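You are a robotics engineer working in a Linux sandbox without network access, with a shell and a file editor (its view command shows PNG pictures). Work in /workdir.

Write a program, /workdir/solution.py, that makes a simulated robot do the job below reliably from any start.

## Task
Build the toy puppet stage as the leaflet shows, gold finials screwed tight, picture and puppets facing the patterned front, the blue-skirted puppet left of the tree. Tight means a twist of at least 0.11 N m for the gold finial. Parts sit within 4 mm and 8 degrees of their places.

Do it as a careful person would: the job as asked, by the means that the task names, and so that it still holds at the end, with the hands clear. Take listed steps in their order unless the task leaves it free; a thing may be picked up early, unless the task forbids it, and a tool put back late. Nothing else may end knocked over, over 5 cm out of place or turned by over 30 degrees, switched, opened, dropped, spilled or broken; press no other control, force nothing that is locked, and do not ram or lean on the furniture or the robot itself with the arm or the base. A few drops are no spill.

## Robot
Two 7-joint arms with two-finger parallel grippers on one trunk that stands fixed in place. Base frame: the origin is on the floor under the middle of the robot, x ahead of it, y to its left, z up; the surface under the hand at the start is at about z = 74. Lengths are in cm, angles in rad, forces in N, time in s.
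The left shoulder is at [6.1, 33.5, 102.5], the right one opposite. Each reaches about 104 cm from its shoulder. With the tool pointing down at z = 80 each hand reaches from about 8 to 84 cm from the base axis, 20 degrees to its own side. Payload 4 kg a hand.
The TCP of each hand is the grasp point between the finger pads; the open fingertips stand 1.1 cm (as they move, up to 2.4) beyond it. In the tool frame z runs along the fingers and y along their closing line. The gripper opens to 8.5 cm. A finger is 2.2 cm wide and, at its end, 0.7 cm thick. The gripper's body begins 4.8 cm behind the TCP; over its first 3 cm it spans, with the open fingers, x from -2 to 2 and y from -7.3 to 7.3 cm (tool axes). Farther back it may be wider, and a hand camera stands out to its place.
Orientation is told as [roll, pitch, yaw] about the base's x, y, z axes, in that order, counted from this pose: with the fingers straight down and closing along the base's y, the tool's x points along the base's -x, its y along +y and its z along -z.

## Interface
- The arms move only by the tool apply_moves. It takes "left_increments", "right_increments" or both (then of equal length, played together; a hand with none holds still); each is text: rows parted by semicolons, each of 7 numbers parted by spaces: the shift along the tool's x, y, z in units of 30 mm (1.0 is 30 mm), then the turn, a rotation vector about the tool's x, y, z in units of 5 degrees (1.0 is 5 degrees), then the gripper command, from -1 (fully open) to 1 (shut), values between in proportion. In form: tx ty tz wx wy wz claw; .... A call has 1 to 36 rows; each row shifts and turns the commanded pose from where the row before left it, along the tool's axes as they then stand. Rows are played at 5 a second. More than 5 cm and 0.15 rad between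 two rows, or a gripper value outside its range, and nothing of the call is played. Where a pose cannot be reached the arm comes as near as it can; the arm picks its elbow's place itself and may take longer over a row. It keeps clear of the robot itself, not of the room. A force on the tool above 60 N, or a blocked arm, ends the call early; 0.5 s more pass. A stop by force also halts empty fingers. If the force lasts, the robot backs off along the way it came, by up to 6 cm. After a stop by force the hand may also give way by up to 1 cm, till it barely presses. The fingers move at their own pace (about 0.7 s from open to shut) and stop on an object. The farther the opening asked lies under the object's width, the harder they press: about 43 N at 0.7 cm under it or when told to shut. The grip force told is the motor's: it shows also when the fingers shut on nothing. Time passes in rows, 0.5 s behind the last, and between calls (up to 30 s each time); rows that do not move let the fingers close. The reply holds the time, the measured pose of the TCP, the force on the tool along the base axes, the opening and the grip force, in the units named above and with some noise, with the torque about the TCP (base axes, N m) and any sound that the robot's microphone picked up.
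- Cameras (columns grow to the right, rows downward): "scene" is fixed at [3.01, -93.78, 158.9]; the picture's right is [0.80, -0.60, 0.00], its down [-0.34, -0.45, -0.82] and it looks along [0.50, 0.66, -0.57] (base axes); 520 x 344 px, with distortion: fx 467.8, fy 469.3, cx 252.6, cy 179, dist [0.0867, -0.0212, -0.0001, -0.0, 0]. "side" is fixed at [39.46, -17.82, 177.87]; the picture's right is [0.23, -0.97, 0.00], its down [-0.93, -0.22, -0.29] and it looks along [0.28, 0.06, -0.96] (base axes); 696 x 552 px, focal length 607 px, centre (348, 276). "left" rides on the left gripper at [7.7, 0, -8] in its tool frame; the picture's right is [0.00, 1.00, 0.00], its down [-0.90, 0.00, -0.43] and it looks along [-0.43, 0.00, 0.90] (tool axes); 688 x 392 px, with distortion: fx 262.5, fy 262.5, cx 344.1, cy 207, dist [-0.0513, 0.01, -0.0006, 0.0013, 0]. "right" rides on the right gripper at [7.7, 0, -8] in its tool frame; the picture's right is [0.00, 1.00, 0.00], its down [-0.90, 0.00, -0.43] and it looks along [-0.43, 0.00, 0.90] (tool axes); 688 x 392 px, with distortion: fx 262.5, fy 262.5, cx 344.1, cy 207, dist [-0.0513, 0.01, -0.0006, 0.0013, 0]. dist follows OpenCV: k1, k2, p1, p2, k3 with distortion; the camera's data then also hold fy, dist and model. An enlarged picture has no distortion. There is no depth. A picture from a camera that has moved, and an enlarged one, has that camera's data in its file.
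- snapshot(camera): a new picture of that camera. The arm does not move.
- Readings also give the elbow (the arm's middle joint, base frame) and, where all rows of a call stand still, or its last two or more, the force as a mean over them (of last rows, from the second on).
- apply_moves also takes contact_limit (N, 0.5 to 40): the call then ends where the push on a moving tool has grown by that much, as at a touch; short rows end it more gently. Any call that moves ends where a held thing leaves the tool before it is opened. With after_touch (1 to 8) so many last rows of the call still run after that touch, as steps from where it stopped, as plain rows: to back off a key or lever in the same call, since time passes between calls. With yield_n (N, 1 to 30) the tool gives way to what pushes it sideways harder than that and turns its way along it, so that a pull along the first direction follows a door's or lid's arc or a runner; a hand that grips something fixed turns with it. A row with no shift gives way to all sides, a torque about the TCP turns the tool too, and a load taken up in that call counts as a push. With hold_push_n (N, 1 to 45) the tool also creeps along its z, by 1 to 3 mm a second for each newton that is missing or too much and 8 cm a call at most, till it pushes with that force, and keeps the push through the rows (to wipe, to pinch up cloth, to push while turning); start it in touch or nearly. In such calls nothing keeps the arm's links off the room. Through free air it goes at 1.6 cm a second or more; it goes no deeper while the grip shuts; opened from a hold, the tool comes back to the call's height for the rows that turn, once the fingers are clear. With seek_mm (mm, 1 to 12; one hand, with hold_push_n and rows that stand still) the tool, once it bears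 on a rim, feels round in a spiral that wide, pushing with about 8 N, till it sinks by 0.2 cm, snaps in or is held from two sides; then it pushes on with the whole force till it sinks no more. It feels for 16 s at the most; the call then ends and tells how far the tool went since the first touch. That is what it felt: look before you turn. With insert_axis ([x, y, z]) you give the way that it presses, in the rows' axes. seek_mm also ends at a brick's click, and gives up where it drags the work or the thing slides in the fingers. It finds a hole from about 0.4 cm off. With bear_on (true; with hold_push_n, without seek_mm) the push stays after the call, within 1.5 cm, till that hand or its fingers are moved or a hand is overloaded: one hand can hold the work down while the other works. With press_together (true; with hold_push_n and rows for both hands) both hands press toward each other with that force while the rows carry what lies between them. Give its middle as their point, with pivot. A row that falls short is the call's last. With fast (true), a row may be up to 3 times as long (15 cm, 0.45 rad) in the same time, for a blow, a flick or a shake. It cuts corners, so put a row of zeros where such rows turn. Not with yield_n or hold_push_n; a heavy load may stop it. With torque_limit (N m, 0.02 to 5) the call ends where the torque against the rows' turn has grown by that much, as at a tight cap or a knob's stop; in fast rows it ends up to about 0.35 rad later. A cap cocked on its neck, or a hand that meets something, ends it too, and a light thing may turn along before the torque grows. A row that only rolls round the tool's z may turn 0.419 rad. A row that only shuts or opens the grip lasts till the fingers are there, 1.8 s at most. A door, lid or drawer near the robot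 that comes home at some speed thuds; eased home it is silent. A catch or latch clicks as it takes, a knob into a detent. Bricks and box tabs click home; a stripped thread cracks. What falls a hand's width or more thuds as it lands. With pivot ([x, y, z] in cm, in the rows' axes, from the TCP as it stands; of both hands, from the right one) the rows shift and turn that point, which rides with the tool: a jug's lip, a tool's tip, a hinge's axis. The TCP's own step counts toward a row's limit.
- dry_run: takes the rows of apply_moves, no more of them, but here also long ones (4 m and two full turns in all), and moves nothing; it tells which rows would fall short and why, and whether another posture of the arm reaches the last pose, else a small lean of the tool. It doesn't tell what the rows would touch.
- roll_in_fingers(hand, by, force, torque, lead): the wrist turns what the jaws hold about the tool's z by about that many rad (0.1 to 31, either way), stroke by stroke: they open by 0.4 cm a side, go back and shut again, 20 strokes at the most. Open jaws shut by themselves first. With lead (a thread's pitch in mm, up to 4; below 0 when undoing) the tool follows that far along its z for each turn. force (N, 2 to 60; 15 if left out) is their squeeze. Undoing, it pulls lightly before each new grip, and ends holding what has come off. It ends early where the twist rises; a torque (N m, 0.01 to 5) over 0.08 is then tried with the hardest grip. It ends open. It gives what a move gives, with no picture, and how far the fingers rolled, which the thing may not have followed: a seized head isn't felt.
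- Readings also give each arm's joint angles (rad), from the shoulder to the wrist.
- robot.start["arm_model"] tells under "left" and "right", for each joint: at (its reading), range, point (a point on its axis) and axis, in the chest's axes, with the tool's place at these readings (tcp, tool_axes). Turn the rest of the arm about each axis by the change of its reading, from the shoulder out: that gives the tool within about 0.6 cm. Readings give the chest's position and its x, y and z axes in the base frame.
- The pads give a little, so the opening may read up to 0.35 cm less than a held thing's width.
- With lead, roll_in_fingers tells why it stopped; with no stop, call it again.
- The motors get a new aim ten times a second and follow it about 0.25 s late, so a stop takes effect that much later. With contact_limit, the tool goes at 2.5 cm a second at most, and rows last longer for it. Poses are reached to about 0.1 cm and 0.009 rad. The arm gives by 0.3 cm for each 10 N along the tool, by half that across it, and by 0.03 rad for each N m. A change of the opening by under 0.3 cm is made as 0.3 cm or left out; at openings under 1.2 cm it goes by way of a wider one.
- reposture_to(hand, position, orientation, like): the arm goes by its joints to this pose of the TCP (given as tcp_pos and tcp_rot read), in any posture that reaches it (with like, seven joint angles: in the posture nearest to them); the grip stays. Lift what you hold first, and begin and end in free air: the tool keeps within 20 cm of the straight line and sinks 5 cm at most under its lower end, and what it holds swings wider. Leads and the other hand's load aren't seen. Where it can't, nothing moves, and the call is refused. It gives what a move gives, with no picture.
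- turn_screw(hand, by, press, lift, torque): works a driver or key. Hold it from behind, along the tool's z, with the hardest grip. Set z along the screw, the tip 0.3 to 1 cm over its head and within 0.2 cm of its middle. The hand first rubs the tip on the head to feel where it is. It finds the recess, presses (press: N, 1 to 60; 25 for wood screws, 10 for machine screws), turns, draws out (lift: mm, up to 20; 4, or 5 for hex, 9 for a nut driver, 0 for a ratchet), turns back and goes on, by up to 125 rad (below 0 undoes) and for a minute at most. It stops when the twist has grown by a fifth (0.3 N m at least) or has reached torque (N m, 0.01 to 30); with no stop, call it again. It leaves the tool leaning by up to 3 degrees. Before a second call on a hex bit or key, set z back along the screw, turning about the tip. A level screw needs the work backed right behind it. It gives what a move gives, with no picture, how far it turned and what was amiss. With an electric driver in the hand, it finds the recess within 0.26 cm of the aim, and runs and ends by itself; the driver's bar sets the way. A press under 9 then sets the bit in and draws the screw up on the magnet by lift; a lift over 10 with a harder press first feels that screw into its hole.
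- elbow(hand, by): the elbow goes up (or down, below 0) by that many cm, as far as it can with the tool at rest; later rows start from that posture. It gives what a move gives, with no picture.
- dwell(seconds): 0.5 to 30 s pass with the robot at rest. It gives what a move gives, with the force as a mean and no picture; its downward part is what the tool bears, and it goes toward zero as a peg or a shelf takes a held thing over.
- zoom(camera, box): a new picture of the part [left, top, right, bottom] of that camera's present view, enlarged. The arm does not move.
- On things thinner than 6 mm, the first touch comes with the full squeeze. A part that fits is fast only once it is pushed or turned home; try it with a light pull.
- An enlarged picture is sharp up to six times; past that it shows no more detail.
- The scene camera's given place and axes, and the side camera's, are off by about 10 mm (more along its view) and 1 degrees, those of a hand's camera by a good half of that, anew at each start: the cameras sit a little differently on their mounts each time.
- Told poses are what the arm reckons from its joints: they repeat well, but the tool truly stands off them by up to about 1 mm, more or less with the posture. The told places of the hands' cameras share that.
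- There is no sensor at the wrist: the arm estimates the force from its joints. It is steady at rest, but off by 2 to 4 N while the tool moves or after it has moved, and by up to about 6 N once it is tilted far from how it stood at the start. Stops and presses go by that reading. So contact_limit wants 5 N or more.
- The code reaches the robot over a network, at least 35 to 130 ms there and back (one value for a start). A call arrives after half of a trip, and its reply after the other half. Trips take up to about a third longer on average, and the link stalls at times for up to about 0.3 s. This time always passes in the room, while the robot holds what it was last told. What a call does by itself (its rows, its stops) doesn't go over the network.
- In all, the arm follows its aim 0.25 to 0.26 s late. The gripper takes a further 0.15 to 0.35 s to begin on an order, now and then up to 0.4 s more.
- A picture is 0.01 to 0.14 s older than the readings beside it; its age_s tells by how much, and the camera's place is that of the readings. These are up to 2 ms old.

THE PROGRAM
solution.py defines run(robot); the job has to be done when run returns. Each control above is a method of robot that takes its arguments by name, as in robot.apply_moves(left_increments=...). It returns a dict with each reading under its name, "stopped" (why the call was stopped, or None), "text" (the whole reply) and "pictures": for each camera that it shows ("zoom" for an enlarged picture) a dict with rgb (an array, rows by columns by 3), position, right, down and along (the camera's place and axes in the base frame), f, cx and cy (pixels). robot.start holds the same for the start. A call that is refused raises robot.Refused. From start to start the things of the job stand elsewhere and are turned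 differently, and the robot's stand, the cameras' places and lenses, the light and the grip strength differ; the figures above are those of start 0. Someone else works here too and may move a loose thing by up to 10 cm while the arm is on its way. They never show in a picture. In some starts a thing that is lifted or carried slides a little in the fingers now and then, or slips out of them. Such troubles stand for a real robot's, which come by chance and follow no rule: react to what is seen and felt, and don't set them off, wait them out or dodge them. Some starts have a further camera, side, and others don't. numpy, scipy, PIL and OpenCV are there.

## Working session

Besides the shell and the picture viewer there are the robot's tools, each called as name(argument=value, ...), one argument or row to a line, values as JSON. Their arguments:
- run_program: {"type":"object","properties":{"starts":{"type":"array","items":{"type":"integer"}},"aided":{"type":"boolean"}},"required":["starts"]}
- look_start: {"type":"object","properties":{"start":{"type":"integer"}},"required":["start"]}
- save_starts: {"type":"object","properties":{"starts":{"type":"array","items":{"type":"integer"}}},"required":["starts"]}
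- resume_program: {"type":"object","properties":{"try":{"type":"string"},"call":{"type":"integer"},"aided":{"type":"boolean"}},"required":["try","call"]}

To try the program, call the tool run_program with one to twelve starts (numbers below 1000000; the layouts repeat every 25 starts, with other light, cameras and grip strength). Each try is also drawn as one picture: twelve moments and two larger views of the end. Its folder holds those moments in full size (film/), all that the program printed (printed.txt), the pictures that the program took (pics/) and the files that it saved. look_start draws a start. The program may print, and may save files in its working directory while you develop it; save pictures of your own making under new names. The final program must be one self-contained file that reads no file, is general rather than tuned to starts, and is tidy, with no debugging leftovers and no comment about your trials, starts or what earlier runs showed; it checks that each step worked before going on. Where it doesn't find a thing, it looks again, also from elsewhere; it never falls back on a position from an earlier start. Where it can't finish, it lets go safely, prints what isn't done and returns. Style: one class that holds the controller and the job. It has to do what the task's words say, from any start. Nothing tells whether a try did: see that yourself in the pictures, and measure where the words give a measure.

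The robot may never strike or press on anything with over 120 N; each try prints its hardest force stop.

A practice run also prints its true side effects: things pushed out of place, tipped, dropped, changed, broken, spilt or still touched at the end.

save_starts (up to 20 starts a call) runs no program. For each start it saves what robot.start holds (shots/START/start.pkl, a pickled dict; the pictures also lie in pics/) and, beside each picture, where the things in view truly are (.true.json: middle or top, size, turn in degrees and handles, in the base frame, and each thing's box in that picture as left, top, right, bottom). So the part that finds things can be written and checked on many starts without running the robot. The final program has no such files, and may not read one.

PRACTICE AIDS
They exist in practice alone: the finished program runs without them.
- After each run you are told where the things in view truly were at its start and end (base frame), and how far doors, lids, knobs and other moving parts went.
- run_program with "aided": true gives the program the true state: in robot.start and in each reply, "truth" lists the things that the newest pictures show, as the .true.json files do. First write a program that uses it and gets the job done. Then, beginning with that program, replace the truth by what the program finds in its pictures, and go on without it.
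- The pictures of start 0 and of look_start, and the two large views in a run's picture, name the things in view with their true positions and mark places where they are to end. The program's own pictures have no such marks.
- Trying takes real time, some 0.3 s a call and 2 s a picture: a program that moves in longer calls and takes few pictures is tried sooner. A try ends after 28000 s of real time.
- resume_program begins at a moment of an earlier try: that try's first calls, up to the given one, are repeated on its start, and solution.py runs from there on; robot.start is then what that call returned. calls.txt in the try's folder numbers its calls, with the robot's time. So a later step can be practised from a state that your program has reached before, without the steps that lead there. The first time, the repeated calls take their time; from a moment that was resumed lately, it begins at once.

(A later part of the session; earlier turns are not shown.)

run_program(
  starts=[101,102,103,104,105,106,107,108,109,110,111,112],
  aided=true,
)

```text
start 101: the program ran to its end; ended at 187 s after 128 calls; force stops 0; side effects: none; picture: runs/032_start101/film.png
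truly, at the start (base frame, cm): stage floor middle [67.5, -11.0, 75.2], turned -99.0 degrees; grooved stage post middle [83.2, 17.2, 84.2], turned -119.0 degrees; black trestle middle [74.4, 22.1, 77.4], turned -119.0 degrees; grooved stage post middle [78.3, 8.5, 84.2], turned 61.0 degrees; black trestle middle [69.6, 13.4, 77.4], turned -119.0 degrees; painted backdrop middle [68.0, -43.5, 81.8], turned -92.0 degrees; carved gable middle [56.1, -4.7, 76.7], turned -106.0 degrees; green banana trunk middle [47.4, -32.0, 75.4], turned -102.0 degrees; blue-skirted little puppet middle [57.0, -51.1, 79.7], turned -92.0 degrees; leaf-shaped tree middle [57.7, -34.1, 80.0], turned -92.0 degrees; red-faced little puppet middle [57.3, -42.6, 79.7], turned -92.0 degrees; gold finial middle [67.6, 27.5, 75.5], turned -78.0 degrees; gold finial middle [56.5, 21.8, 75.5], turned -81.0 degrees; post holder middle [75.9, 15.6, 75.1], turned -119.0 degrees; figure holder middle [62.0, -43.3, 75.1], turned -92.0 degrees
truly, at the end (base frame, cm): stage floor middle [67.5, -11.0, 75.2], turned -99.0 degrees; grooved stage post middle [67.5, 21.2, 76.7], turned -105.0 degrees; black trestle middle [74.4, 22.1, 77.4], turned -119.0 degrees; grooved stage post middle [78.3, 8.5, 84.2], turned 61.0 degrees; black trestle middle [69.6, 13.4, 77.4], turned -119.0 degrees; painted backdrop middle [68.0, -43.5, 81.8], turned -92.0 degrees; carved gable middle [61.4, -6.9, 79.1], turned -103.0 degrees; green banana trunk middle [47.4, -32.0, 75.4], turned -102.0 degrees; blue-skirted little puppet middle [49.5, -61.8, 75.2], turned 142.0 degrees; leaf-shaped tree middle [57.7, -34.1, 80.0], turned -92.0 degrees; red-faced little puppet middle [57.3, -42.6, 79.7], turned -92.0 degrees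; gold finial middle [67.6, 27.5, 75.5], turned -78.0 degrees; gold finial middle [59.7, 11.1, 75.5], turned -101.0 degrees; figure holder middle [62.0, -43.3, 75.1], turned -92.0 degrees

start 102: the program ran to its end; ended at 202 s after 128 calls; force stops 0; side effects: none; picture: runs/032_start102/film.png
truly, at the start (base frame, cm): stage floor middle [67.5, -11.0, 75.2], turned -99.0 degrees; grooved stage post middle [82.8, 21.0, 84.2], turned -104.0 degrees; black trestle middle [73.1, 23.5, 77.4], turned -104.0 degrees; grooved stage post middle [80.3, 11.3, 84.2], turned 76.0 degrees; black trestle middle [70.7, 13.8, 77.4], turned -104.0 degrees; painted backdrop middle [70.7, -47.9, 81.8], turned -102.0 degrees; carved gable middle [52.7, -5.1, 76.7], turned -99.0 degrees; green banana trunk middle [47.5, -32.6, 75.4], turned -107.0 degrees; blue-skirted little puppet middle [58.6, -53.5, 79.7], turned -102.0 degrees; leaf-shaped tree middle [62.1, -36.8, 80.0], turned -102.0 degrees; red-faced little puppet middle [60.3, -45.1, 79.7], turned -102.0 degrees; gold finial middle [61.9, 26.4, 75.5], turned -77.0 degrees; gold finial middle [54.9, 23.7, 75.5], turned -93.0 degrees; post holder middle [76.3, 17.5, 75.1], turned -104.0 degrees; figure holder middle [64.8, -46.6, 75.1], turned -102.0 degrees
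truly, at the end (base frame, cm): stage floor middle [67.5, -11.0, 75.2], turned -99.0 degrees; grooved stage post middle [70.3, 19.8, 77.2], turned 90.0 degrees; black trestle middle [73.1, 23.5, 77.4], turned -105.0 degrees; grooved stage post middle [80.3, 11.3, 84.2], turned 76.0 degrees; black trestle middle [70.7, 13.8, 77.4], turned -104.0 degrees; painted backdrop middle [70.7, -47.9, 81.8], turned -102.0 degrees; carved gable middle [58.4, -7.1, 76.7], turned -100.0 degrees; green banana trunk middle [47.5, -32.6, 75.4], turned -107.0 degrees; blue-skirted little puppet middle [57.6, -61.8, 75.3], turned 44.0 degrees; leaf-shaped tree middle [62.1, -36.8, 80.0], turned -102.0 degrees; red-faced little puppet middle [60.3, -45.1, 79.7], turned -102.0 degrees; gold finial middle [61.9, 26.4, 75.5], turned -77.0 degrees; gold finial middle [58.3, 13.4, 75.5], turned -120.0 degrees; figure holder middle [64.8, -46.6, 75.1], turned -102.0 degrees

start 103: the program ran to its end; ended at 193 s after 127 calls; force stops 0; side effects: none; picture: runs/032_start103/film.png
truly, at the start (base frame, cm): stage floor middle [67.5, -11.0, 75.2], turned -99.0 degrees; grooved stage post middle [80.1, 28.9, 84.2], turned -74.0 degrees; black trestle middle [70.4, 26.1, 77.4], turned -74.0 degrees; grooved stage post middle [82.8, 19.3, 84.2], turned 106.0 degrees; black trestle middle [73.2, 16.5, 77.4], turned -74.0 degrees; painted backdrop middle [73.3, -47.1, 81.8], turned -89.0 degrees; carved gable middle [59.6, 0.3, 76.7], turned -117.0 degrees; green banana trunk middle [48.4, -30.2, 75.4], turned -100.0 degrees; blue-skirted little puppet middle [62.8, -55.2, 79.7], turned -89.0 degrees; leaf-shaped tree middle [62.5, -38.2, 80.0], turned -89.0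 degrees; red-faced little puppet middle [62.6, -46.7, 79.7], turned -89.0 degrees; gold finial middle [57.1, 13.1, 75.5], turned -127.0 degrees; gold finial middle [55.3, 25.4, 75.5], turned -66.0 degrees; figure holder middle [67.4, -47.1, 75.1], turned -89.0 degrees
truly, at the end (base frame, cm): stage floor middle [67.6, -11.0, 75.2], turned -99.0 degrees; grooved stage post middle [80.4, 17.5, 77.2], turned 36.0 degrees; black trestle middle [70.4, 26.1, 77.4], turned -74.0 degrees; grooved stage post middle [82.8, 19.3, 84.2], turned 107.0 degrees; black trestle middle [73.2, 16.5, 77.4], turned -74.0 degrees; painted backdrop middle [73.3, -47.1, 81.8], turned -89.0 degrees; carved gable middle [64.1, -4.3, 79.1], turned -111.0 degrees; green banana trunk middle [48.4, -30.2, 75.4], turned -100.0 degrees; blue-skirted little puppet middle [53.8, -53.1, 75.3], turned -131.0 degrees; leaf-shaped tree middle [62.5, -38.2, 80.0], turned -89.0 degrees; red-faced little puppet middle [62.6, -46.7, 79.7], turned -89.0 degrees; gold finial middle [59.5, 6.3, 75.5], turned -125.0 degrees; gold finial middle [55.3, 25.4, 75.5], turned -66.0 degrees; figure holder middle [67.4, -47.1, 75.1], turned -89.0 degrees
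truly, parts that move: desk fan speed dial turns from 0 (shut) to 120 (open) degrees: 0 at the start, 0 to 0 on the way, 0 at the end

start 104: the program ran to its end; ended at 214 s after 134 calls; force stops 0; side effects: stage finial1 on the floor; picture: runs/032_start104/film.png
truly, at the start (base frame, cm): stage floor middle [67.5, -11.0, 75.2], turned -99.0 degrees; grooved stage post middle [82.9, 22.1, 84.2], turned -81.0 degrees; black trestle middle [73.0, 20.5, 77.4], turned -81.0 degrees; grooved stage post middle [84.5, 12.2, 84.2], turned 99.0 degrees; black trestle middle [74.7, 10.6, 77.4], turned -81.0 degrees; painted backdrop middle [67.7, -46.8, 81.8], turned -86.0 degrees; carved gable middle [54.7, -2.7, 76.7], turned -119.0 degrees; green banana trunk middle [47.4, -32.0, 75.4], turned -102.0 degrees; blue-skirted little puppet middle [57.6, -55.5, 79.7], turned -86.0 degrees; leaf-shaped tree middle [56.4, -38.5, 80.0], turned -86.0 degrees; red-faced little puppet middle [57.0, -47.0, 79.7], turned -86.0 degrees; gold finial middle [69.2, 28.8, 75.5], turned -122.0 degrees; gold finial middle [53.2, 16.4, 75.5], turned -124.0 degrees
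truly, at the end (base frame, cm): stage floor middle [67.5, -11.0, 75.2], turned -99.0 degrees; grooved stage post middle [78.4, 11.3, 77.2], turned -24.0 degrees; black trestle middle [73.0, 20.5, 77.4], turned -81.0 degrees; grooved stage post middle [84.5, 12.2, 84.2], turned 99.0 degrees; black trestle middle [74.6, 10.6, 77.4], turned -81.0 degrees; painted backdrop middle [67.7, -46.8, 81.8], turned -86.0 degrees; carved gable middle [54.7, -3.3, 74.9], turned -109.0 degrees; green banana trunk middle [47.4, -32.0, 75.4], turned -102.0 degrees; blue-skirted little puppet middle [52.9, -52.9, 76.5], turned -143.0 degrees; leaf-shaped tree middle [56.4, -38.5, 80.0], turned -86.0 degrees; red-faced little puppet middle [57.0, -47.0, 79.7], turned -86.0 degrees; gold finial middle [69.2, 28.8, 75.5], turned -122.0 degrees; gold finial middle [26.0, 4.8, 1.3], turned 60.0 degrees; figure holder middle [61.8, -47.2, 75.1], turned -86.0 degrees

start 105: the program ran to its end; ended at 213 s after 128 calls; force stops 0; side effects: none; picture: runs/032_start105/film.png
truly, at the start (base frame, cm): stage floor middle [67.5, -11.0, 75.2], turned -99.0 degrees; grooved stage post middle [80.5, 20.1, 84.2], turned -116.0 degrees; black trestle middle [71.5, 24.5, 77.4], turned -116.0 degrees; grooved stage post middle [76.1, 11.1, 84.2], turned 64.0 degrees; black trestle middle [67.1, 15.5, 77.4], turned -116.0 degrees; painted backdrop middle [68.3, -44.6, 81.8], turned -103.0 degrees; carved gable middle [53.4, -4.9, 76.7], turned -98.0 degrees; green banana trunk middle [47.4, -32.0, 75.4], turned -102.0 degrees; blue-skirted little puppet middle [56.2, -50.0, 79.7], turned -103.0 degrees; leaf-shaped tree middle [60.0, -33.4, 80.0], turned -103.0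 degrees; red-faced little puppet middle [58.0, -41.7, 79.7], turned -103.0 degrees; gold finial middle [57.7, 30.2, 75.5], turned -91.0 degrees; gold finial middle [51.8, 13.7, 75.5], turned -66.0 degrees; figure holder middle [62.5, -43.2, 75.1], turned -103.0 degrees
truly, at the end (base frame, cm): stage floor middle [67.5, -11.0, 75.2], turned -99.0 degrees; grooved stage post middle [57.2, 18.3, 75.0], turned -156.0 degrees; black trestle middle [71.5, 24.5, 77.4], turned -116.0 degrees; grooved stage post middle [76.1, 11.1, 84.2], turned 64.0 degrees; black trestle middle [67.1, 15.5, 77.4], turned -116.0 degrees; painted backdrop middle [68.3, -44.6, 81.8], turned -103.0 degrees; carved gable middle [61.6, -8.1, 79.1], turned -98.0 degrees; green banana trunk middle [47.4, -32.0, 75.4], turned -102.0 degrees; blue-skirted little puppet middle [56.2, -50.0, 79.7], turned -103.0 degrees; leaf-shaped tree middle [60.0, -33.4, 80.0], turned -103.0 degrees; red-faced little puppet middle [50.0, -36.8, 75.3], turned -5.0 degrees; gold finial middle [57.7, 30.2, 75.5], turned -91.0 degrees; gold finial middle [51.5, 11.1, 75.5], turned 41.0 degrees; figure holder middle [62.5, -43.2, 75.1], turned -103.0 degrees

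start 106: the program ran to its end; ended at 196 s after 108 calls; force stops 0; side effects: none; picture: runs/032_start106/film.png
truly, at the start (base frame, cm): stage floor middle [67.5, -11.0, 75.2], turned -99.0 degrees; grooved stage post middle [75.1, 16.8, 84.2], turned -124.0 degrees; black trestle middle [66.9, 22.5, 77.4], turned -124.0 degrees; grooved stage post middle [69.5, 8.6, 84.2], turned 56.0 degrees; black trestle middle [61.2, 14.2, 77.4], turned -124.0 degrees; painted backdrop middle [70.6, -47.9, 81.8], turned -92.0 degrees; carved gable middle [56.6, -6.8, 76.7], turned -101.0 degrees; green banana trunk middle [48.7, -32.3, 75.4], turned -107.0 degrees; blue-skirted little puppet middle [59.7, -55.5, 79.7], turned -92.0 degrees; leaf-shaped tree middle [60.2, -38.5, 80.0], turned -92.0 degrees; red-faced little puppet middle [59.9, -47.0, 79.7], turned -92.0 degrees; gold finial middle [56.6, 31.2, 75.5], turned -85.0 degrees; gold finial middle [55.2, 23.2, 75.5], turned -67.0 degrees; post holder middle [67.8, 15.8, 75.1], turned -124.0 degrees; figure holder middle [64.7, -47.7, 75.1], turned -92.0 degrees
truly, at the end (base frame, cm): stage floor middle [67.5, -11.0, 75.2], turned -99.0 degrees; grooved stage post middle [75.1, 16.8, 84.2], turned -123.0 degrees; black trestle middle [66.9, 22.5, 77.4], turned -124.0 degrees; grooved stage post middle [69.5, 8.6, 84.2], turned 56.0 degrees; black trestle middle [61.2, 14.2, 77.4], turned -124.0 degrees; painted backdrop middle [70.6, -47.9, 81.8], turned -92.0 degrees; carved gable middle [56.6, -6.8, 76.7], turned -101.0 degrees; green banana trunk middle [48.7, -32.3, 75.4], turned -107.0 degrees; blue-skirted little puppet middle [49.3, -61.2, 75.2], turned 176.0 degrees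; leaf-shaped tree middle [60.2, -38.5, 80.0], turned -92.0 degrees; red-faced little puppet middle [59.9, -47.0, 79.7], turned -92.0 degrees; gold finial middle [56.6, 31.2, 75.5], turned -85.0 degrees; gold finial middle [59.4, 28.7, 75.5], turned -47.0 degrees; figure holder middle [64.7, -47.7, 75.1], turned -92.0 degrees; post holder middle [67.8, 15.8, 75.1], turned -124.0 degrees
108 IndexError('list index out of range')

start 107: the program ran to its end; ended at 207 s after 130 calls; force stops 0; side effects: none; picture: runs/032_start107/film.png
truly, at the start (base frame, cm): stage floor middle [67.5, -11.0, 75.2], turned -99.0 degrees; grooved stage post middle [80.2, 21.0, 84.2], turned -93.0 degrees; black trestle middle [70.2, 21.4, 77.4], turned -93.0 degrees; grooved stage post middle [79.7, 11.0, 84.2], turned 87.0 degrees; black trestle middle [69.7, 11.4, 77.4], turned -93.0 degrees; painted backdrop middle [71.6, -44.4, 81.8], turned -77.0 degrees; carved gable middle [55.4, -4.9, 76.7], turned -102.0 degrees; green banana trunk middle [47.6, -29.6, 75.4], turned -104.0 degrees; blue-skirted little puppet middle [63.0, -54.6, 79.7], turned -77.0 degrees; leaf-shaped tree middle [59.1, -38.1, 80.0], turned -77.0 degrees; red-faced little puppet middle [61.0, -46.4, 79.7], turned -77.0 degrees; gold finial middle [63.4, 30.7, 75.5], turned -80.0 degrees; gold finial middle [59.3, 24.1, 75.5], turned -92.0 degrees; figure holder middle [65.8, -45.8, 75.1], turned -77.0 degrees; post holder middle [74.4, 16.2, 75.1], turned -93.0 degrees
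truly, at the end (base frame, cm): stage floor middle [67.5, -11.0, 75.2], turned -99.0 degrees; grooved stage post middle [69.7, 18.5, 77.2], turned -88.0 degrees; black trestle middle [70.3, 21.4, 77.4], turned -93.0 degrees; grooved stage post middle [79.7, 11.0, 84.2], turned 87.0 degrees; black trestle middle [69.7, 11.4, 77.4], turned -93.0 degrees; painted backdrop middle [71.6, -44.4, 81.8], turned -77.0 degrees; carved gable middle [61.4, -7.5, 79.1], turned -100.0 degrees; green banana trunk middle [47.6, -29.6, 75.4], turned -104.0 degrees; blue-skirted little puppet middle [63.1, -54.7, 79.7], turned -80.0 degrees; leaf-shaped tree middle [59.1, -38.1, 80.0], turned -77.0 degrees; red-faced little puppet middle [61.0, -46.4, 79.7], turned -77.0 degrees; gold finial middle [63.4, 30.7, 75.5], turned -80.0 degrees; gold finial middle [61.7, 13.1, 75.5], turned -99.0 degrees; figure holder middle [65.8, -45.8, 75.1], turned -77.0 degrees

start 108: the program ran to its end; ended at 217 s after 133 calls; force stops 0; side effects: stage prince on the floor; picture: runs/032_start108/film.png
truly, at the start (base frame, cm): stage floor middle [67.5, -11.0, 75.2], turned -99.0 degrees; grooved stage post middle [78.5, 23.2, 84.2], turned -65.0 degrees; black trestle middle [69.4, 19.0, 77.4], turned -65.0 degrees; grooved stage post middle [82.6, 14.1, 84.2], turned 115.0 degrees; black trestle middle [73.5, 9.9, 77.4], turned -65.0 degrees; painted backdrop middle [67.2, -39.4, 81.8], turned -99.0 degrees; carved gable middle [55.0, -4.4, 76.7], turned -118.0 degrees; green banana trunk middle [47.4, -32.0, 75.4], turned -102.0 degrees; blue-skirted little puppet middle [55.5, -45.7, 79.7], turned -99.0 degrees; leaf-shaped tree middle [57.9, -28.9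, 80.0], turned -99.0 degrees; red-faced little puppet middle [56.6, -37.3, 79.7], turned -99.0 degrees; gold finial middle [64.0, 31.4, 75.5], turned -87.0 degrees; gold finial middle [61.9, 25.0, 75.5], turned -109.0 degrees; figure holder middle [61.3, -38.5, 75.1], turned -99.0 degrees; post holder middle [75.5, 16.3, 75.1], turned -65.0 degrees
truly, at the end (base frame, cm): stage floor middle [67.5, -11.0, 75.2], turned -99.0 degrees; grooved stage post middle [70.3, 17.3, 77.2], turned -72.0 degrees; black trestle middle [69.4, 19.0, 77.4], turned -69.0 degrees; grooved stage post middle [82.6, 14.1, 84.2], turned 115.0 degrees; black trestle middle [73.6, 9.9, 77.4], turned -65.0 degrees; painted backdrop middle [67.2, -39.4, 81.8], turned -99.0 degrees; carved gable middle [56.9, -5.5, 76.7], turned -102.0 degrees; green banana trunk middle [47.4, -32.0, 75.4], turned -102.0 degrees; blue-skirted little puppet middle [34.7, -76.9, 1.3], turned 15.0 degrees; leaf-shaped tree middle [57.9, -28.9, 80.0], turned -99.0 degrees; red-faced little puppet middle [56.6, -37.3, 79.7], turned -99.0 degrees; gold finial middle [64.0, 31.4, 75.5], turned -87.0 degrees; gold finial middle [64.3, 13.1, 75.7], turned -175.0 degrees; figure holder middle [61.3, -38.5, 75.1], turned -99.0 degrees

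start 109: the program ran to its end; ended at 137 s after 88 calls; force stops 0; side effects: none; picture: runs/032_start109/film.png
truly, at the start (base frame, cm): stage floor middle [67.5, -11.0, 75.2], turned -99.0 degrees; grooved stage post middle [82.6, 22.0, 84.2], turned -79.0 degrees; black trestle middle [72.8, 20.1, 77.4], turned -79.0 degrees; grooved stage post middle [84.5, 12.2, 84.2], turned 101.0 degrees; black trestle middle [74.7, 10.3, 77.4], turned -79.0 degrees; painted backdrop middle [71.7, -46.7, 81.8], turned -81.0 degrees; carved gable middle [56.3, -6.6, 76.7], turned -85.0 degrees; green banana trunk middle [48.1, -30.0, 75.4], turned -106.0 degrees; blue-skirted little puppet middle [62.4, -56.2, 79.7], turned -81.0 degrees; leaf-shaped tree middle [59.8, -39.4, 80.0], turned -81.0 degrees; red-faced little puppet middle [61.0, -47.8, 79.7], turned -81.0 degrees; gold finial middle [70.2, 29.8, 75.5], turned -115.0 degrees; gold finial middle [54.3, 17.4, 75.5], turned -132.0 degrees; figure holder middle [65.8, -47.6, 75.1], turned -81.0 degrees; post holder middle [78.1, 16.0, 75.1], turned -79.0 degrees
truly, at the end (base frame, cm): stage floor middle [67.5, -11.0, 75.2], turned -99.0 degrees; grooved stage post middle [82.0, 11.8, 77.2], turned -117.0 degrees; black trestle middle [72.8, 20.1, 77.4], turned -79.0 degrees; grooved stage post middle [84.5, 12.2, 84.2], turned 101.0 degrees; black trestle middle [74.7, 10.3, 77.4], turned -79.0 degrees; painted backdrop middle [71.7, -46.7, 81.8], turned -81.0 degrees; carved gable middle [56.3, -6.6, 76.7], turned -85.0 degrees; green banana trunk middle [48.1, -30.0, 75.4], turned -106.0 degrees; blue-skirted little puppet middle [62.4, -56.2, 79.7], turned -81.0 degrees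; leaf-shaped tree middle [59.8, -39.4, 80.0], turned -81.0 degrees; red-faced little puppet middle [61.0, -47.8, 79.7], turned -81.0 degrees; gold finial middle [70.2, 29.8, 75.5], turned -115.0 degrees; gold finial middle [54.3, 17.4, 75.5], turned -132.0 degrees
88 IndexError('list index out of range')

start 110: the program ran to its end; ended at 171 s after 115 calls; force stops 0; side effects: none; picture: runs/032_start110/film.png
truly, at the start (base frame, cm): stage floor middle [67.5, -11.0, 75.2], turned -99.0 degrees; grooved stage post middle [83.7, 20.2, 84.2], turned -130.0 degrees; black trestle middle [76.1, 26.7, 77.4], turned -130.0 degrees; grooved stage post middle [77.3, 12.6, 84.2], turned 50.0 degrees; black trestle middle [69.7, 19.0, 77.4], turned -130.0 degrees; painted backdrop middle [70.8, -46.7, 81.8], turned -81.0 degrees; carved gable middle [55.7, -4.1, 76.7], turned -97.0 degrees; green banana trunk middle [47.4, -32.0, 75.4], turned -102.0 degrees; blue-skirted little puppet middle [61.5, -56.2, 79.7], turned -81.0 degrees; leaf-shaped tree middle [58.8, -39.4, 80.0], turned -81.0 degrees; red-faced little puppet middle [60.1, -47.8, 79.7], turned -81.0 degrees; gold finial middle [59.7, 27.2, 75.5], turned -129.0 degrees; gold finial middle [55.4, 19.8, 75.5], turned -94.0 degrees; post holder middle [76.3, 19.9, 75.1], turned -130.0 degrees; figure holder middle [64.9, -47.6, 75.1], turned -81.0 degrees
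truly, at the end (base frame, cm): stage floor middle [67.5, -11.0, 75.2], turned -99.0 degrees; grooved stage post middle [63.3, 24.4, 75.0], turned 47.0 degrees; black trestle middle [76.1, 26.7, 77.4], turned -130.0 degrees; grooved stage post middle [77.3, 12.6, 84.2], turned 50.0 degrees; black trestle middle [69.7, 18.9, 77.4], turned -128.0 degrees; painted backdrop middle [70.8, -46.7, 81.8], turned -81.0 degrees; carved gable middle [63.7, -7.9, 79.1], turned -98.0 degrees; green banana trunk middle [47.4, -32.0, 75.4], turned -102.0 degrees; blue-skirted little puppet middle [61.5, -56.2, 79.7], turned -85.0 degrees; leaf-shaped tree middle [58.8, -39.4, 80.0], turned -81.0 degrees; red-faced little puppet middle [60.1, -47.8, 79.7], turned -81.0 degrees; gold finial middle [59.8, 27.5, 75.5], turned -130.0 degrees; gold finial middle [55.4, 19.8, 75.5], turned -94.0 degrees; figure holder middle [64.9, -47.6, 75.1], turned -81.0 degrees

start 111: the program ran to its end; ended at 209 s after 137 calls; force stops 0; side effects: none; picture: runs/032_start111/film.png
truly, at the start (base frame, cm): stage floor middle [67.5, -11.0, 75.2], turned -99.0 degrees; grooved stage post middle [85.2, 23.4, 84.2], turned -109.0 degrees; black trestle middle [75.8, 26.7, 77.4], turned -109.0 degrees; grooved stage post middle [81.9, 13.9, 84.2], turned 71.0 degrees; black trestle middle [72.5, 17.2, 77.4], turned -109.0 degrees; painted backdrop middle [73.6, -44.9, 81.8], turned -83.0 degrees; carved gable middle [54.2, 0.1, 76.7], turned -97.0 degrees; green banana trunk middle [47.1, -31.3, 75.4], turned -101.0 degrees; blue-skirted little puppet middle [64.1, -54.2, 79.7], turned -83.0 degrees; leaf-shaped tree middle [61.8, -37.4, 80.0], turned -83.0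 degrees; red-faced little puppet middle [62.9, -45.8, 79.7], turned -83.0 degrees; gold finial middle [68.0, 29.8, 75.5], turned -135.0 degrees; gold finial middle [63.6, 13.5, 75.5], turned -77.0 degrees; figure holder middle [67.7, -45.7, 75.1], turned -83.0 degrees
truly, at the end (base frame, cm): stage floor middle [67.5, -11.0, 75.2], turned -99.0 degrees; grooved stage post middle [69.6, 23.1, 76.9], turned -19.0 degrees; black trestle middle [75.7, 26.7, 77.4], turned -107.0 degrees; grooved stage post middle [81.9, 13.9, 84.2], turned 71.0 degrees; black trestle middle [72.5, 17.2, 77.4], turned -109.0 degrees; painted backdrop middle [73.6, -44.9, 81.8], turned -83.0 degrees; carved gable middle [60.2, -4.1, 76.7], turned -98.0 degrees; green banana trunk middle [47.1, -31.3, 75.4], turned -101.0 degrees; blue-skirted little puppet middle [50.9, -50.1, 75.2], turned 60.0 degrees; leaf-shaped tree middle [61.8, -37.4, 80.0], turned -83.0 degrees; red-faced little puppet middle [62.9, -45.8, 79.7], turned -83.0 degrees; gold finial middle [68.1, 29.8, 75.5], turned -135.0 degrees; gold finial middle [65.4, 2.0, 77.8], turned -81.0 degrees; figure holder middle [67.7, -45.7, 75.1], turned -83.0 degrees

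start 112: the program ran to its end; ended at 188 s after 127 calls; force stops 0; side effects: none; picture: runs/032_start112/film.png
truly, at the start (base frame, cm): stage floor middle [67.5, -11.0, 75.2], turned -99.0 degrees; grooved stage post middle [84.7, 24.5, 84.2], turned -86.0 degrees; black trestle middle [74.7, 23.8, 77.4], turned -86.0 degrees; grooved stage post middle [85.4, 14.5, 84.2], turned 94.0 degrees; black trestle middle [75.5, 13.8, 77.4], turned -86.0 degrees; painted backdrop middle [76.4, -47.5, 81.8], turned -93.0 degrees; carved gable middle [58.1, 2.7, 76.7], turned -122.0 degrees; green banana trunk middle [48.2, -36.2, 75.4], turned -117.0 degrees; blue-skirted little puppet middle [65.4, -54.9, 79.7], turned -93.0 degrees; leaf-shaped tree middle [66.2, -37.9, 80.0], turned -93.0 degrees; red-faced little puppet middle [65.7, -46.4, 79.7], turned -93.0 degrees; gold finial middle [62.2, 33.2, 75.5], turned -62.0 degrees; gold finial middle [59.9, 17.1, 75.5], turned -119.0 degrees; figure holder middle [70.5, -47.2, 75.1], turned -93.0 degrees
truly, at the end (base frame, cm): stage floor middle [67.5, -11.0, 75.2], turned -99.0 degrees; grooved stage post middle [73.5, 28.7, 75.0], turned -77.0 degrees; black trestle middle [74.8, 23.7, 77.4], turned -86.0 degrees; grooved stage post middle [85.4, 14.5, 84.2], turned 94.0 degrees; black trestle middle [75.5, 13.8, 77.4], turned -86.0 degrees; painted backdrop middle [76.4, -47.5, 81.8], turned -93.0 degrees; carved gable middle [55.3, 2.1, 75.0], turned -112.0 degrees; green banana trunk middle [48.2, -36.2, 75.4], turned -117.0 degrees; blue-skirted little puppet middle [50.4, -50.9, 75.2], turned 103.0 degrees; leaf-shaped tree middle [66.2, -37.9, 80.0], turned -93.0 degrees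; red-faced little puppet middle [65.7, -46.4, 79.7], turned -93.0 degrees; gold finial middle [62.2, 33.2, 75.5], turned -62.0 degrees; gold finial middle [76.8, -6.9, 75.3], turned 76.0 degrees
```

```bash
cd /workdir && wc -l work/src/*.py && cat work/src/a_geometry.py work/src/b_kit.py
```

```text
  199 work/src/a_geometry.py
  117 work/src/b_kit.py
  342 work/src/c_seeing.py
  179 work/src/d_arm.py
  119 work/src/e_plan.py
  946 work/src/f_job.py
 1902 total
"""Builds the toy puppet stage in the order of its leaflet.

Every part is modelled as a few coloured convex pieces. A colour template finds a part in the
hand cameras' pictures and a fit of its outline measures it. While one hand holds a part over
its place, the other looks at both from two sides, so that only their offset has to be right.

Lengths are in cm. Poses are 4 x 4 matrices. A part's x points to its back, y to the left, z up.
"""
import itertools
from types import SimpleNamespace as Record

import cv2
import numpy as np
from numpy.linalg import inv, norm
from scipy.spatial import ConvexHull
from scipy.spatial.transform import Rotation

HANDS = ("left", "right")
OTHER = {"left": "right", "right": "left"}
X, Y, Z = np.eye(3)
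TOOL_DOWN = np.diag([-1.0, 1.0, -1.0])
TABLE_Z = 74.0


# ---------------------------------------------------------------------------------- poses

def turn(vector):
    return cv2.Rodrigues(np.asarray(vector, float))[0]


def turn_of(matrix):
    sine = (matrix[[2, 0, 1], [1, 2, 0]] - matrix[[1, 2, 0], [2, 0, 1]]) / 2
    cosine = (np.trace(matrix[:3, :3]) - 1) / 2
    if cosine < -0.99:
        return Rotation.from_matrix(matrix[:3, :3]).as_rotvec()
    return unit(sine) * np.arctan2(norm(sine), cosine)


def unit(vectors):
    return vectors / (norm(vectors, axis=-1, keepdims=True) + 1e-12)


def pose(position=(0, 0, 0), rotation=np.eye(3)):
    result = np.eye(4)
    result[:3, :3], result[:3, 3] = rotation, position
    return result


def shifted(frame, offset):
    return pose(offset) @ frame


def place(frame, points):
    return np.asarray(points, float) @ frame[:3, :3].T + frame[:3, 3]


def about(point, vector):
    """The motion that turns by a rotation vector about a point."""
    rotation = turn(vector)
    return pose(point - rotation @ point, rotation)


def between(first, second, share):
    step = turn_of(first[:3, :3].T @ second[:3, :3])
    return pose(first[:3, 3] + share * (second[:3, 3] - first[:3, 3]),
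                first[:3, :3] @ turn(share * step))


def apart(first, second):
    """The distance and the angle between poses."""
    cosine = (np.sum(first[..., :3, :3] * second[..., :3, :3], axis=(-1, -2)) - 1) / 2
    return norm(first[..., :3, 3] - second[..., :3, 3], axis=-1), np.arccos(np.clip(cosine, -1, 1))


def line(first, second, step=1.5, twist=0.07):
    """Poses on the straight way from one pose to another, without the first."""
    length, angle = apart(first, second)
    count = int(max(length / step, angle / twist)) + 1
    return [between(first, second, (k + 1) / count) for k in range(count)]


def heading(frame):
    return np.arctan2(frame[1, 0] - frame[0, 1], frame[0, 0] + frame[1, 1])


def upright(frame):
    return pose(frame[:3, 3], turn(heading(frame) * Z))


def facing_as(frame, model):
    """A pose, turned about its own z until it faces as another does."""
    return frame @ pose(rotation=turn(-heading(inv(model) @ frame) * Z))


def spaced(reach, step):
    count = int(round(reach / step))
    return np.arange(-count, count + 1) * step


def grid(*axes):
    return np.stack(np.meshgrid(*axes, indexing="ij"), -1).reshape(-1, len(axes)).astype(float)


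# --------------------------------------------------------------------------------- shapes

def block(x, y, z):
    """Corners of a box; a single number is a half width."""
    return grid(*[(-side, side) if np.isscalar(side) else side for side in (x, y, z)])


def lathe(profile, squash=1.0, shift=(0, 0, 0), count=16):
    """A body of revolution about z from (radius, height) pairs."""
    angles = np.arange(count) * 2 * np.pi / count
    ring = np.c_[squash * np.cos(angles), np.sin(angles), 0 * angles] * (1 + 3.3 / count ** 2)
    return np.vstack([radius * ring + height * Z for radius, height in profile]) + shift


def plate(x, outline):
    """A prism along x from the (y, z) outline of its left half."""
    return np.array([(depth, side * y, z) for depth in x for y, z in outline for side in (1, -1)])


def limb(start, end, radius):
    ring = lathe([(radius, 0)], count=8)
    return np.vstack([ring + start, ring + end])


def piece(colour, points, role="solid", rounding=(0, 0, 0)):
    """A convex piece: a "solid", the mouth of a "hole" in that colour, or a "vague" pattern."""
    return Record(colour=colour, points=points, role=role, rounding=rounding)


def shape(pieces, grain, **traits):
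    """Gathers the faces and edges of a part's pieces. grain is the size of its details."""
    faces, starts, edges = [], [], []
    for index, item in enumerate(pieces):
        hull = ConvexHull(item.points)
        _, distinct = np.unique(hull.equations.round(5) + 0.0, axis=0, return_index=True)
        starts.append(len(faces))
        faces.extend(hull.equations[distinct])
        for one, neighbours in enumerate(hull.neighbors):
            for corner, two in enumerate(neighbours):
                if one < two and norm(hull.equations[one] - hull.equations[two]) > 1e-5:
                    ends = item.points[np.delete(hull.simplices[one], corner)]
                    edges.append(np.r_[ends.ravel(), hull.equations[[one, two]].ravel(), index])
    edges = np.array(edges)
    corners = np.vstack([item.points for item in pieces])
    low, high = corners.min(0), corners.max(0)
    skin = np.vstack([np.linspace(edge[:3], edge[3:6], int(norm(edge[:3] - edge[3:6]) / 1.2) + 2)
                      for edge in edges])
    return Record(
        skin=skin[np.unique((skin / 0.7).round(), axis=0, return_index=True)[1]],
        faces=np.array(faces), starts=np.array(starts), ends=edges[:, :6].reshape(-1, 2, 3),
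        sides=edges[:, 6:14].reshape(-1, 2, 4), owner=edges[:, 14].astype(int),
        colour=np.array([list(COLOURS).index(item.colour) for item in pieces]),
        hole=np.array([item.role == "hole" for item in pieces]),
        vague=np.array([item.role == "vague" for item in pieces]),
        rounding=np.array([item.rounding for item in pieces]),
        low=np.array([item.points.min(0) for item in pieces]),
        high=np.array([item.points.max(0) for item in pieces]),
        corners=corners[ConvexHull(corners).vertices], middle=(low + high) / 2,
        radius=norm(high - low) / 2, grain=grain, **traits)


def cast(form, origin, rays):
    """How far unit rays go before they meet a shape, and which piece they meet."""
    slope = rays @ form.faces[:, :3].T + 1e-12
    reach = -(form.faces[:, :3] @ origin + form.faces[:, 3]) / slope
    enter = np.maximum.reduceat(np.where(slope < 0, reach, -np.inf), form.starts, axis=1)
    leave = np.minimum.reduceat(np.where(slope > 0, reach, np.inf), form.starts, axis=1)
    enter[(enter > leave) | (enter < 0)] = np.inf
    return enter.min(1), enter.argmin(1)


def distance(form, points):
    """A close lower bound of the points' distances from a shape."""
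    heights = points @ form.faces[:, :3].T + form.faces[:, 3]
    by_faces = np.maximum.reduceat(heights, form.starts, axis=1)
    outside = np.maximum(form.low - points[:, None], points[:, None] - form.high)
    by_boxes = norm(np.maximum(outside, 0), axis=2)
    return np.where(by_faces > 0, np.maximum(by_faces, by_boxes), by_faces).min(1)


# log(red / green), log(green / blue) and log(brightness) against the table: means, spreads
COLOURS = {
    "red": ((0.75, 0.08, -0.45), (0.22, 0.18, 0.6)),
    "gold": ((0.17, 0.67, -0.2), (0.08, 0.22, 0.6)),
    "wood": ((0.12, 0.25, -0.05), (0.055, 0.09, 0.65)),
    "brown": ((0.235, 0.13, -0.45), (0.065, 0.08, 0.55)),
    "umber": ((0.3, 0.33, -0.9), (0.1, 0.15, 0.55)),
    "black": ((0.05, 0.05, -1.2), (0.1, 0.16, 0.35)),
    "green": ((-0.33, 0.28, -0.65), (0.14, 0.13, 0.55)),
    "lime": ((-0.18, 0.37, 0.15), (0.06, 0.14, 0.55)),
    "cream": ((0.0, 0.05, 0.35), (0.04, 0.06, 0.28)),
    "blue": ((-0.14, -0.28, -0.4), (0.09, 0.12, 0.5)),
    "paper": ((-0.06, -0.08, 0.65), (0.06, 0.09, 0.19)),
    "ink": ((0.15, 0.03, -0.65), (0.09, 0.1, 0.35)),
}
TONE, SPREAD = np.array(list(COLOURS.values()), np.float32).transpose(1, 0, 2)
# ------------------------------------------------------------------------------------ kit

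FILM = 0.004
ROUND, ROUND_SIDES = (0.13, 0.13, 0.13), (0.13, 0.13, 0)
SIDES = (1, -1)
POST_AT, STUD_AT = (4.2, 12.5), (4.2, 12.56)
TRESTLE_AT = (-3.8, 9.2)
FIGURE_STEP = 5.65
FLUTES, THREAD, PITCH = 10, 6 * 2 * np.pi, 0.08
BOARD_HEIGHT = {"floor": 2.4, "post holder": 2.2, "figure holder": 2.2}


def floor_shape():
    sockets = [block(a, b, (0, 2 * FILM)) + (at[0], side * at[1], 0) for side in SIDES
               for at, a, b in ((POST_AT, 0.65, 0.65), (TRESTLE_AT, 1.05, 0.55))]
    return shape([piece("umber", block(7, 14.8, (-2.4, 0))),
                  piece("brown", block(7, 14.8, (0, FILM)))]
                 + [piece("brown", mouth, "hole") for mouth in sockets], 1.2, turns=24)


def holder_shape(depth, width):
    return shape([piece("wood", block(depth / 2, width / 2, (-2.2, 0)))], 1.2, turns=24)


def leaflet_shape():
    lean = pose(0.6 * Z, turn(np.radians(29) * Y))
    prints = [block((-FILM, 0), y, z) for y, z in (((-17.3, -2.9), (1.55, 8.35)),
                                                   ((6.7, 13.5), (2.8, 9)))]
    return shape([piece("paper", place(lean, block((0, 0.3), 21, (0, 29.8))))]
                 + [piece("ink", place(lean, patch)) for patch in prints], 1.5, turns=36)


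def post_shape():
    bands = [piece("gold", block(1 + FILM, 1 + FILM, z), rounding=ROUND_SIDES)
             for z in ((0.65, 1.85), (13.15, 14.35))]
    stud = piece("gold", lathe([(0.24, 15), (0.24, 17.66), (0.13, 17.8)],
                               shift=(POST_AT[1] - STUD_AT[1]) * Y, count=12))
    return shape([piece("red", block(1, 1, (0, 15)), rounding=ROUND),
                  piece("wood", block(0.6, 0.6, (-1.7, 0))), stud, *bands], 0.4, turns=12)


def backdrop_shape():
    board = plate((-0.25, 0.25), [(11.75, 0), (12.05, 0.3), (12.05, 14.8)])
    paints = [("red", 11.67, (4, 14.55), "solid"), ("cream", 10.7, (4, 13.6), "solid"),
              ("green", 11.67, (0.27, 4), "solid"), ("green", 11.8, (3.4, 5.3), "vague")]
    return shape([piece("wood", board)]
                 + [piece(colour, block((-0.25 - (k + 1) * FILM, -0.25), y, z), role)
                    for k, (colour, y, z, role) in enumerate(paints)], 0.6, turns=48)


def gable_shape():
    crest = plate((-0.65, 0.65), [(8.6, 1.6), (7.4, 2.25), (0.2, 5.4)])
    holes = [piece("red", block(0.27, 0.27, (1.6, 1.6 + FILM)) + side * STUD_AT[1] * Y, "hole")
             for side in SIDES]
    return shape([piece("red", block(1, 13.7, (0, 1.6)), rounding=ROUND), piece("gold", crest),
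                  *holes], 0.6, turns=48)


def finial_shape():
    body = lathe([(0.92, 0), (1.245, 0.33), (1.245, 1.44), (0.1, 2.9)])
    return shape([piece("gold", body)], 0.3, turns=8)


def trestle_shape():
    horns = [block(sorted((side * 0.95, side * 2.2)), 0.7, (0, 4.2)) for side in SIDES]
    caps = [block(sorted((side * (0.95 - FILM), side * (2.2 + FILM))), 0.7 + FILM,
                  (3.75, 4.2 + FILM)) for side in SIDES]
    return shape([piece("black", block(2.2, 0.7, (0, 2.4)), rounding=ROUND),
                  piece("wood", block(1, 0.5, (-1.7, 0)))]
                 + [piece("black", horn, rounding=ROUND) for horn in horns]
                 + [piece("gold", cap, rounding=ROUND) for cap in caps], 0.35, turns=16)


def trunk_shape():
    angles = np.linspace(-1, 1, 9) * np.arcsin(1.4 / 1.65)
    body = np.array([(side * 1.65 * np.cos(a), y, 1.65 * np.sin(a))
                     for side in SIDES for a in angles for y in (-8.45, 8.45)])
    ends = [piece("wood", block(0.9, sorted((side * 8.45, side * 9.9)), 0.9), rounding=[0.06] * 3)
            for side in SIDES]
    holes = [piece("lime", lathe([(0.34, 1.4), (0.34, 1.4 + FILM)], shift=k * FIGURE_STEP * Y,
                                 count=12), "hole") for k in (-1, 0, 1)]
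    return shape([piece("lime", body), *ends, *holes], 0.6, turns=36)


def pin():
    return piece("gold", lathe([(0.18, -1.77), (0.3, -1.6), (0.3, 0)], count=12))


def puppet_shape(skirt, skin):
    arms = []
    for side in SIDES:
        elbow = (0, side * 1.52, 3.25)
        arms += [piece(skin, limb((0, side * 1.1, 4.6), elbow, 0.28)),
                 piece("gold", limb(elbow, (-0.9, side * 0.75, 2.75), 0.22))]
    return shape([piece(skirt, lathe([(1.38, 0), (0.86, 2.85)], count=12)),
                  piece("gold", lathe([(0.83, 2.85), (0.83, 3.25)], count=12)),
                  piece("black", lathe([(0.8, 3.25), (1, 4.4), (0.55, 4.9)], 0.78, count=12)),
                  piece(skin, lathe([(0.5, 4.9), (0.85, 6.1), (0.88, 6.9)], 1.1, count=12)),
                  piece("gold", lathe([(0.92, 6.9), (0.85, 7.7), (0.2, 8.8)], count=12)),
                  pin(), *arms], 0.35, turns=12)


def tree_shape():
    rim = [(1.7, 0), (2.8, 2.7), (2.6, 4.2), (0.85, 8.0), (0.02, 9.4)]
    leaf = [(1.47, 0.25), (2.42, 2.8), (2.27, 4.1), (0.6, 7.9), (0.02, 8.9)]
    return shape([piece("gold", plate((-0.3, 0.3), rim)),
                  piece("green", plate((-0.3 - FILM, 0.3 + FILM), leaf)), pin()], 0.4, turns=16)


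SHAPES = {
    "floor": floor_shape(), "post holder": holder_shape(16, 17),
    "figure holder": holder_shape(15.5, 26), "leaflet": leaflet_shape(),
    "post": post_shape(), "backdrop": backdrop_shape(),
    "gable": gable_shape(), "finial": finial_shape(), "trestle": trestle_shape(),
    "trunk": trunk_shape(), "tree": tree_shape(), "blue puppet": puppet_shape("blue", "cream"),
    "red puppet": puppet_shape("brown", "red"),
}
```

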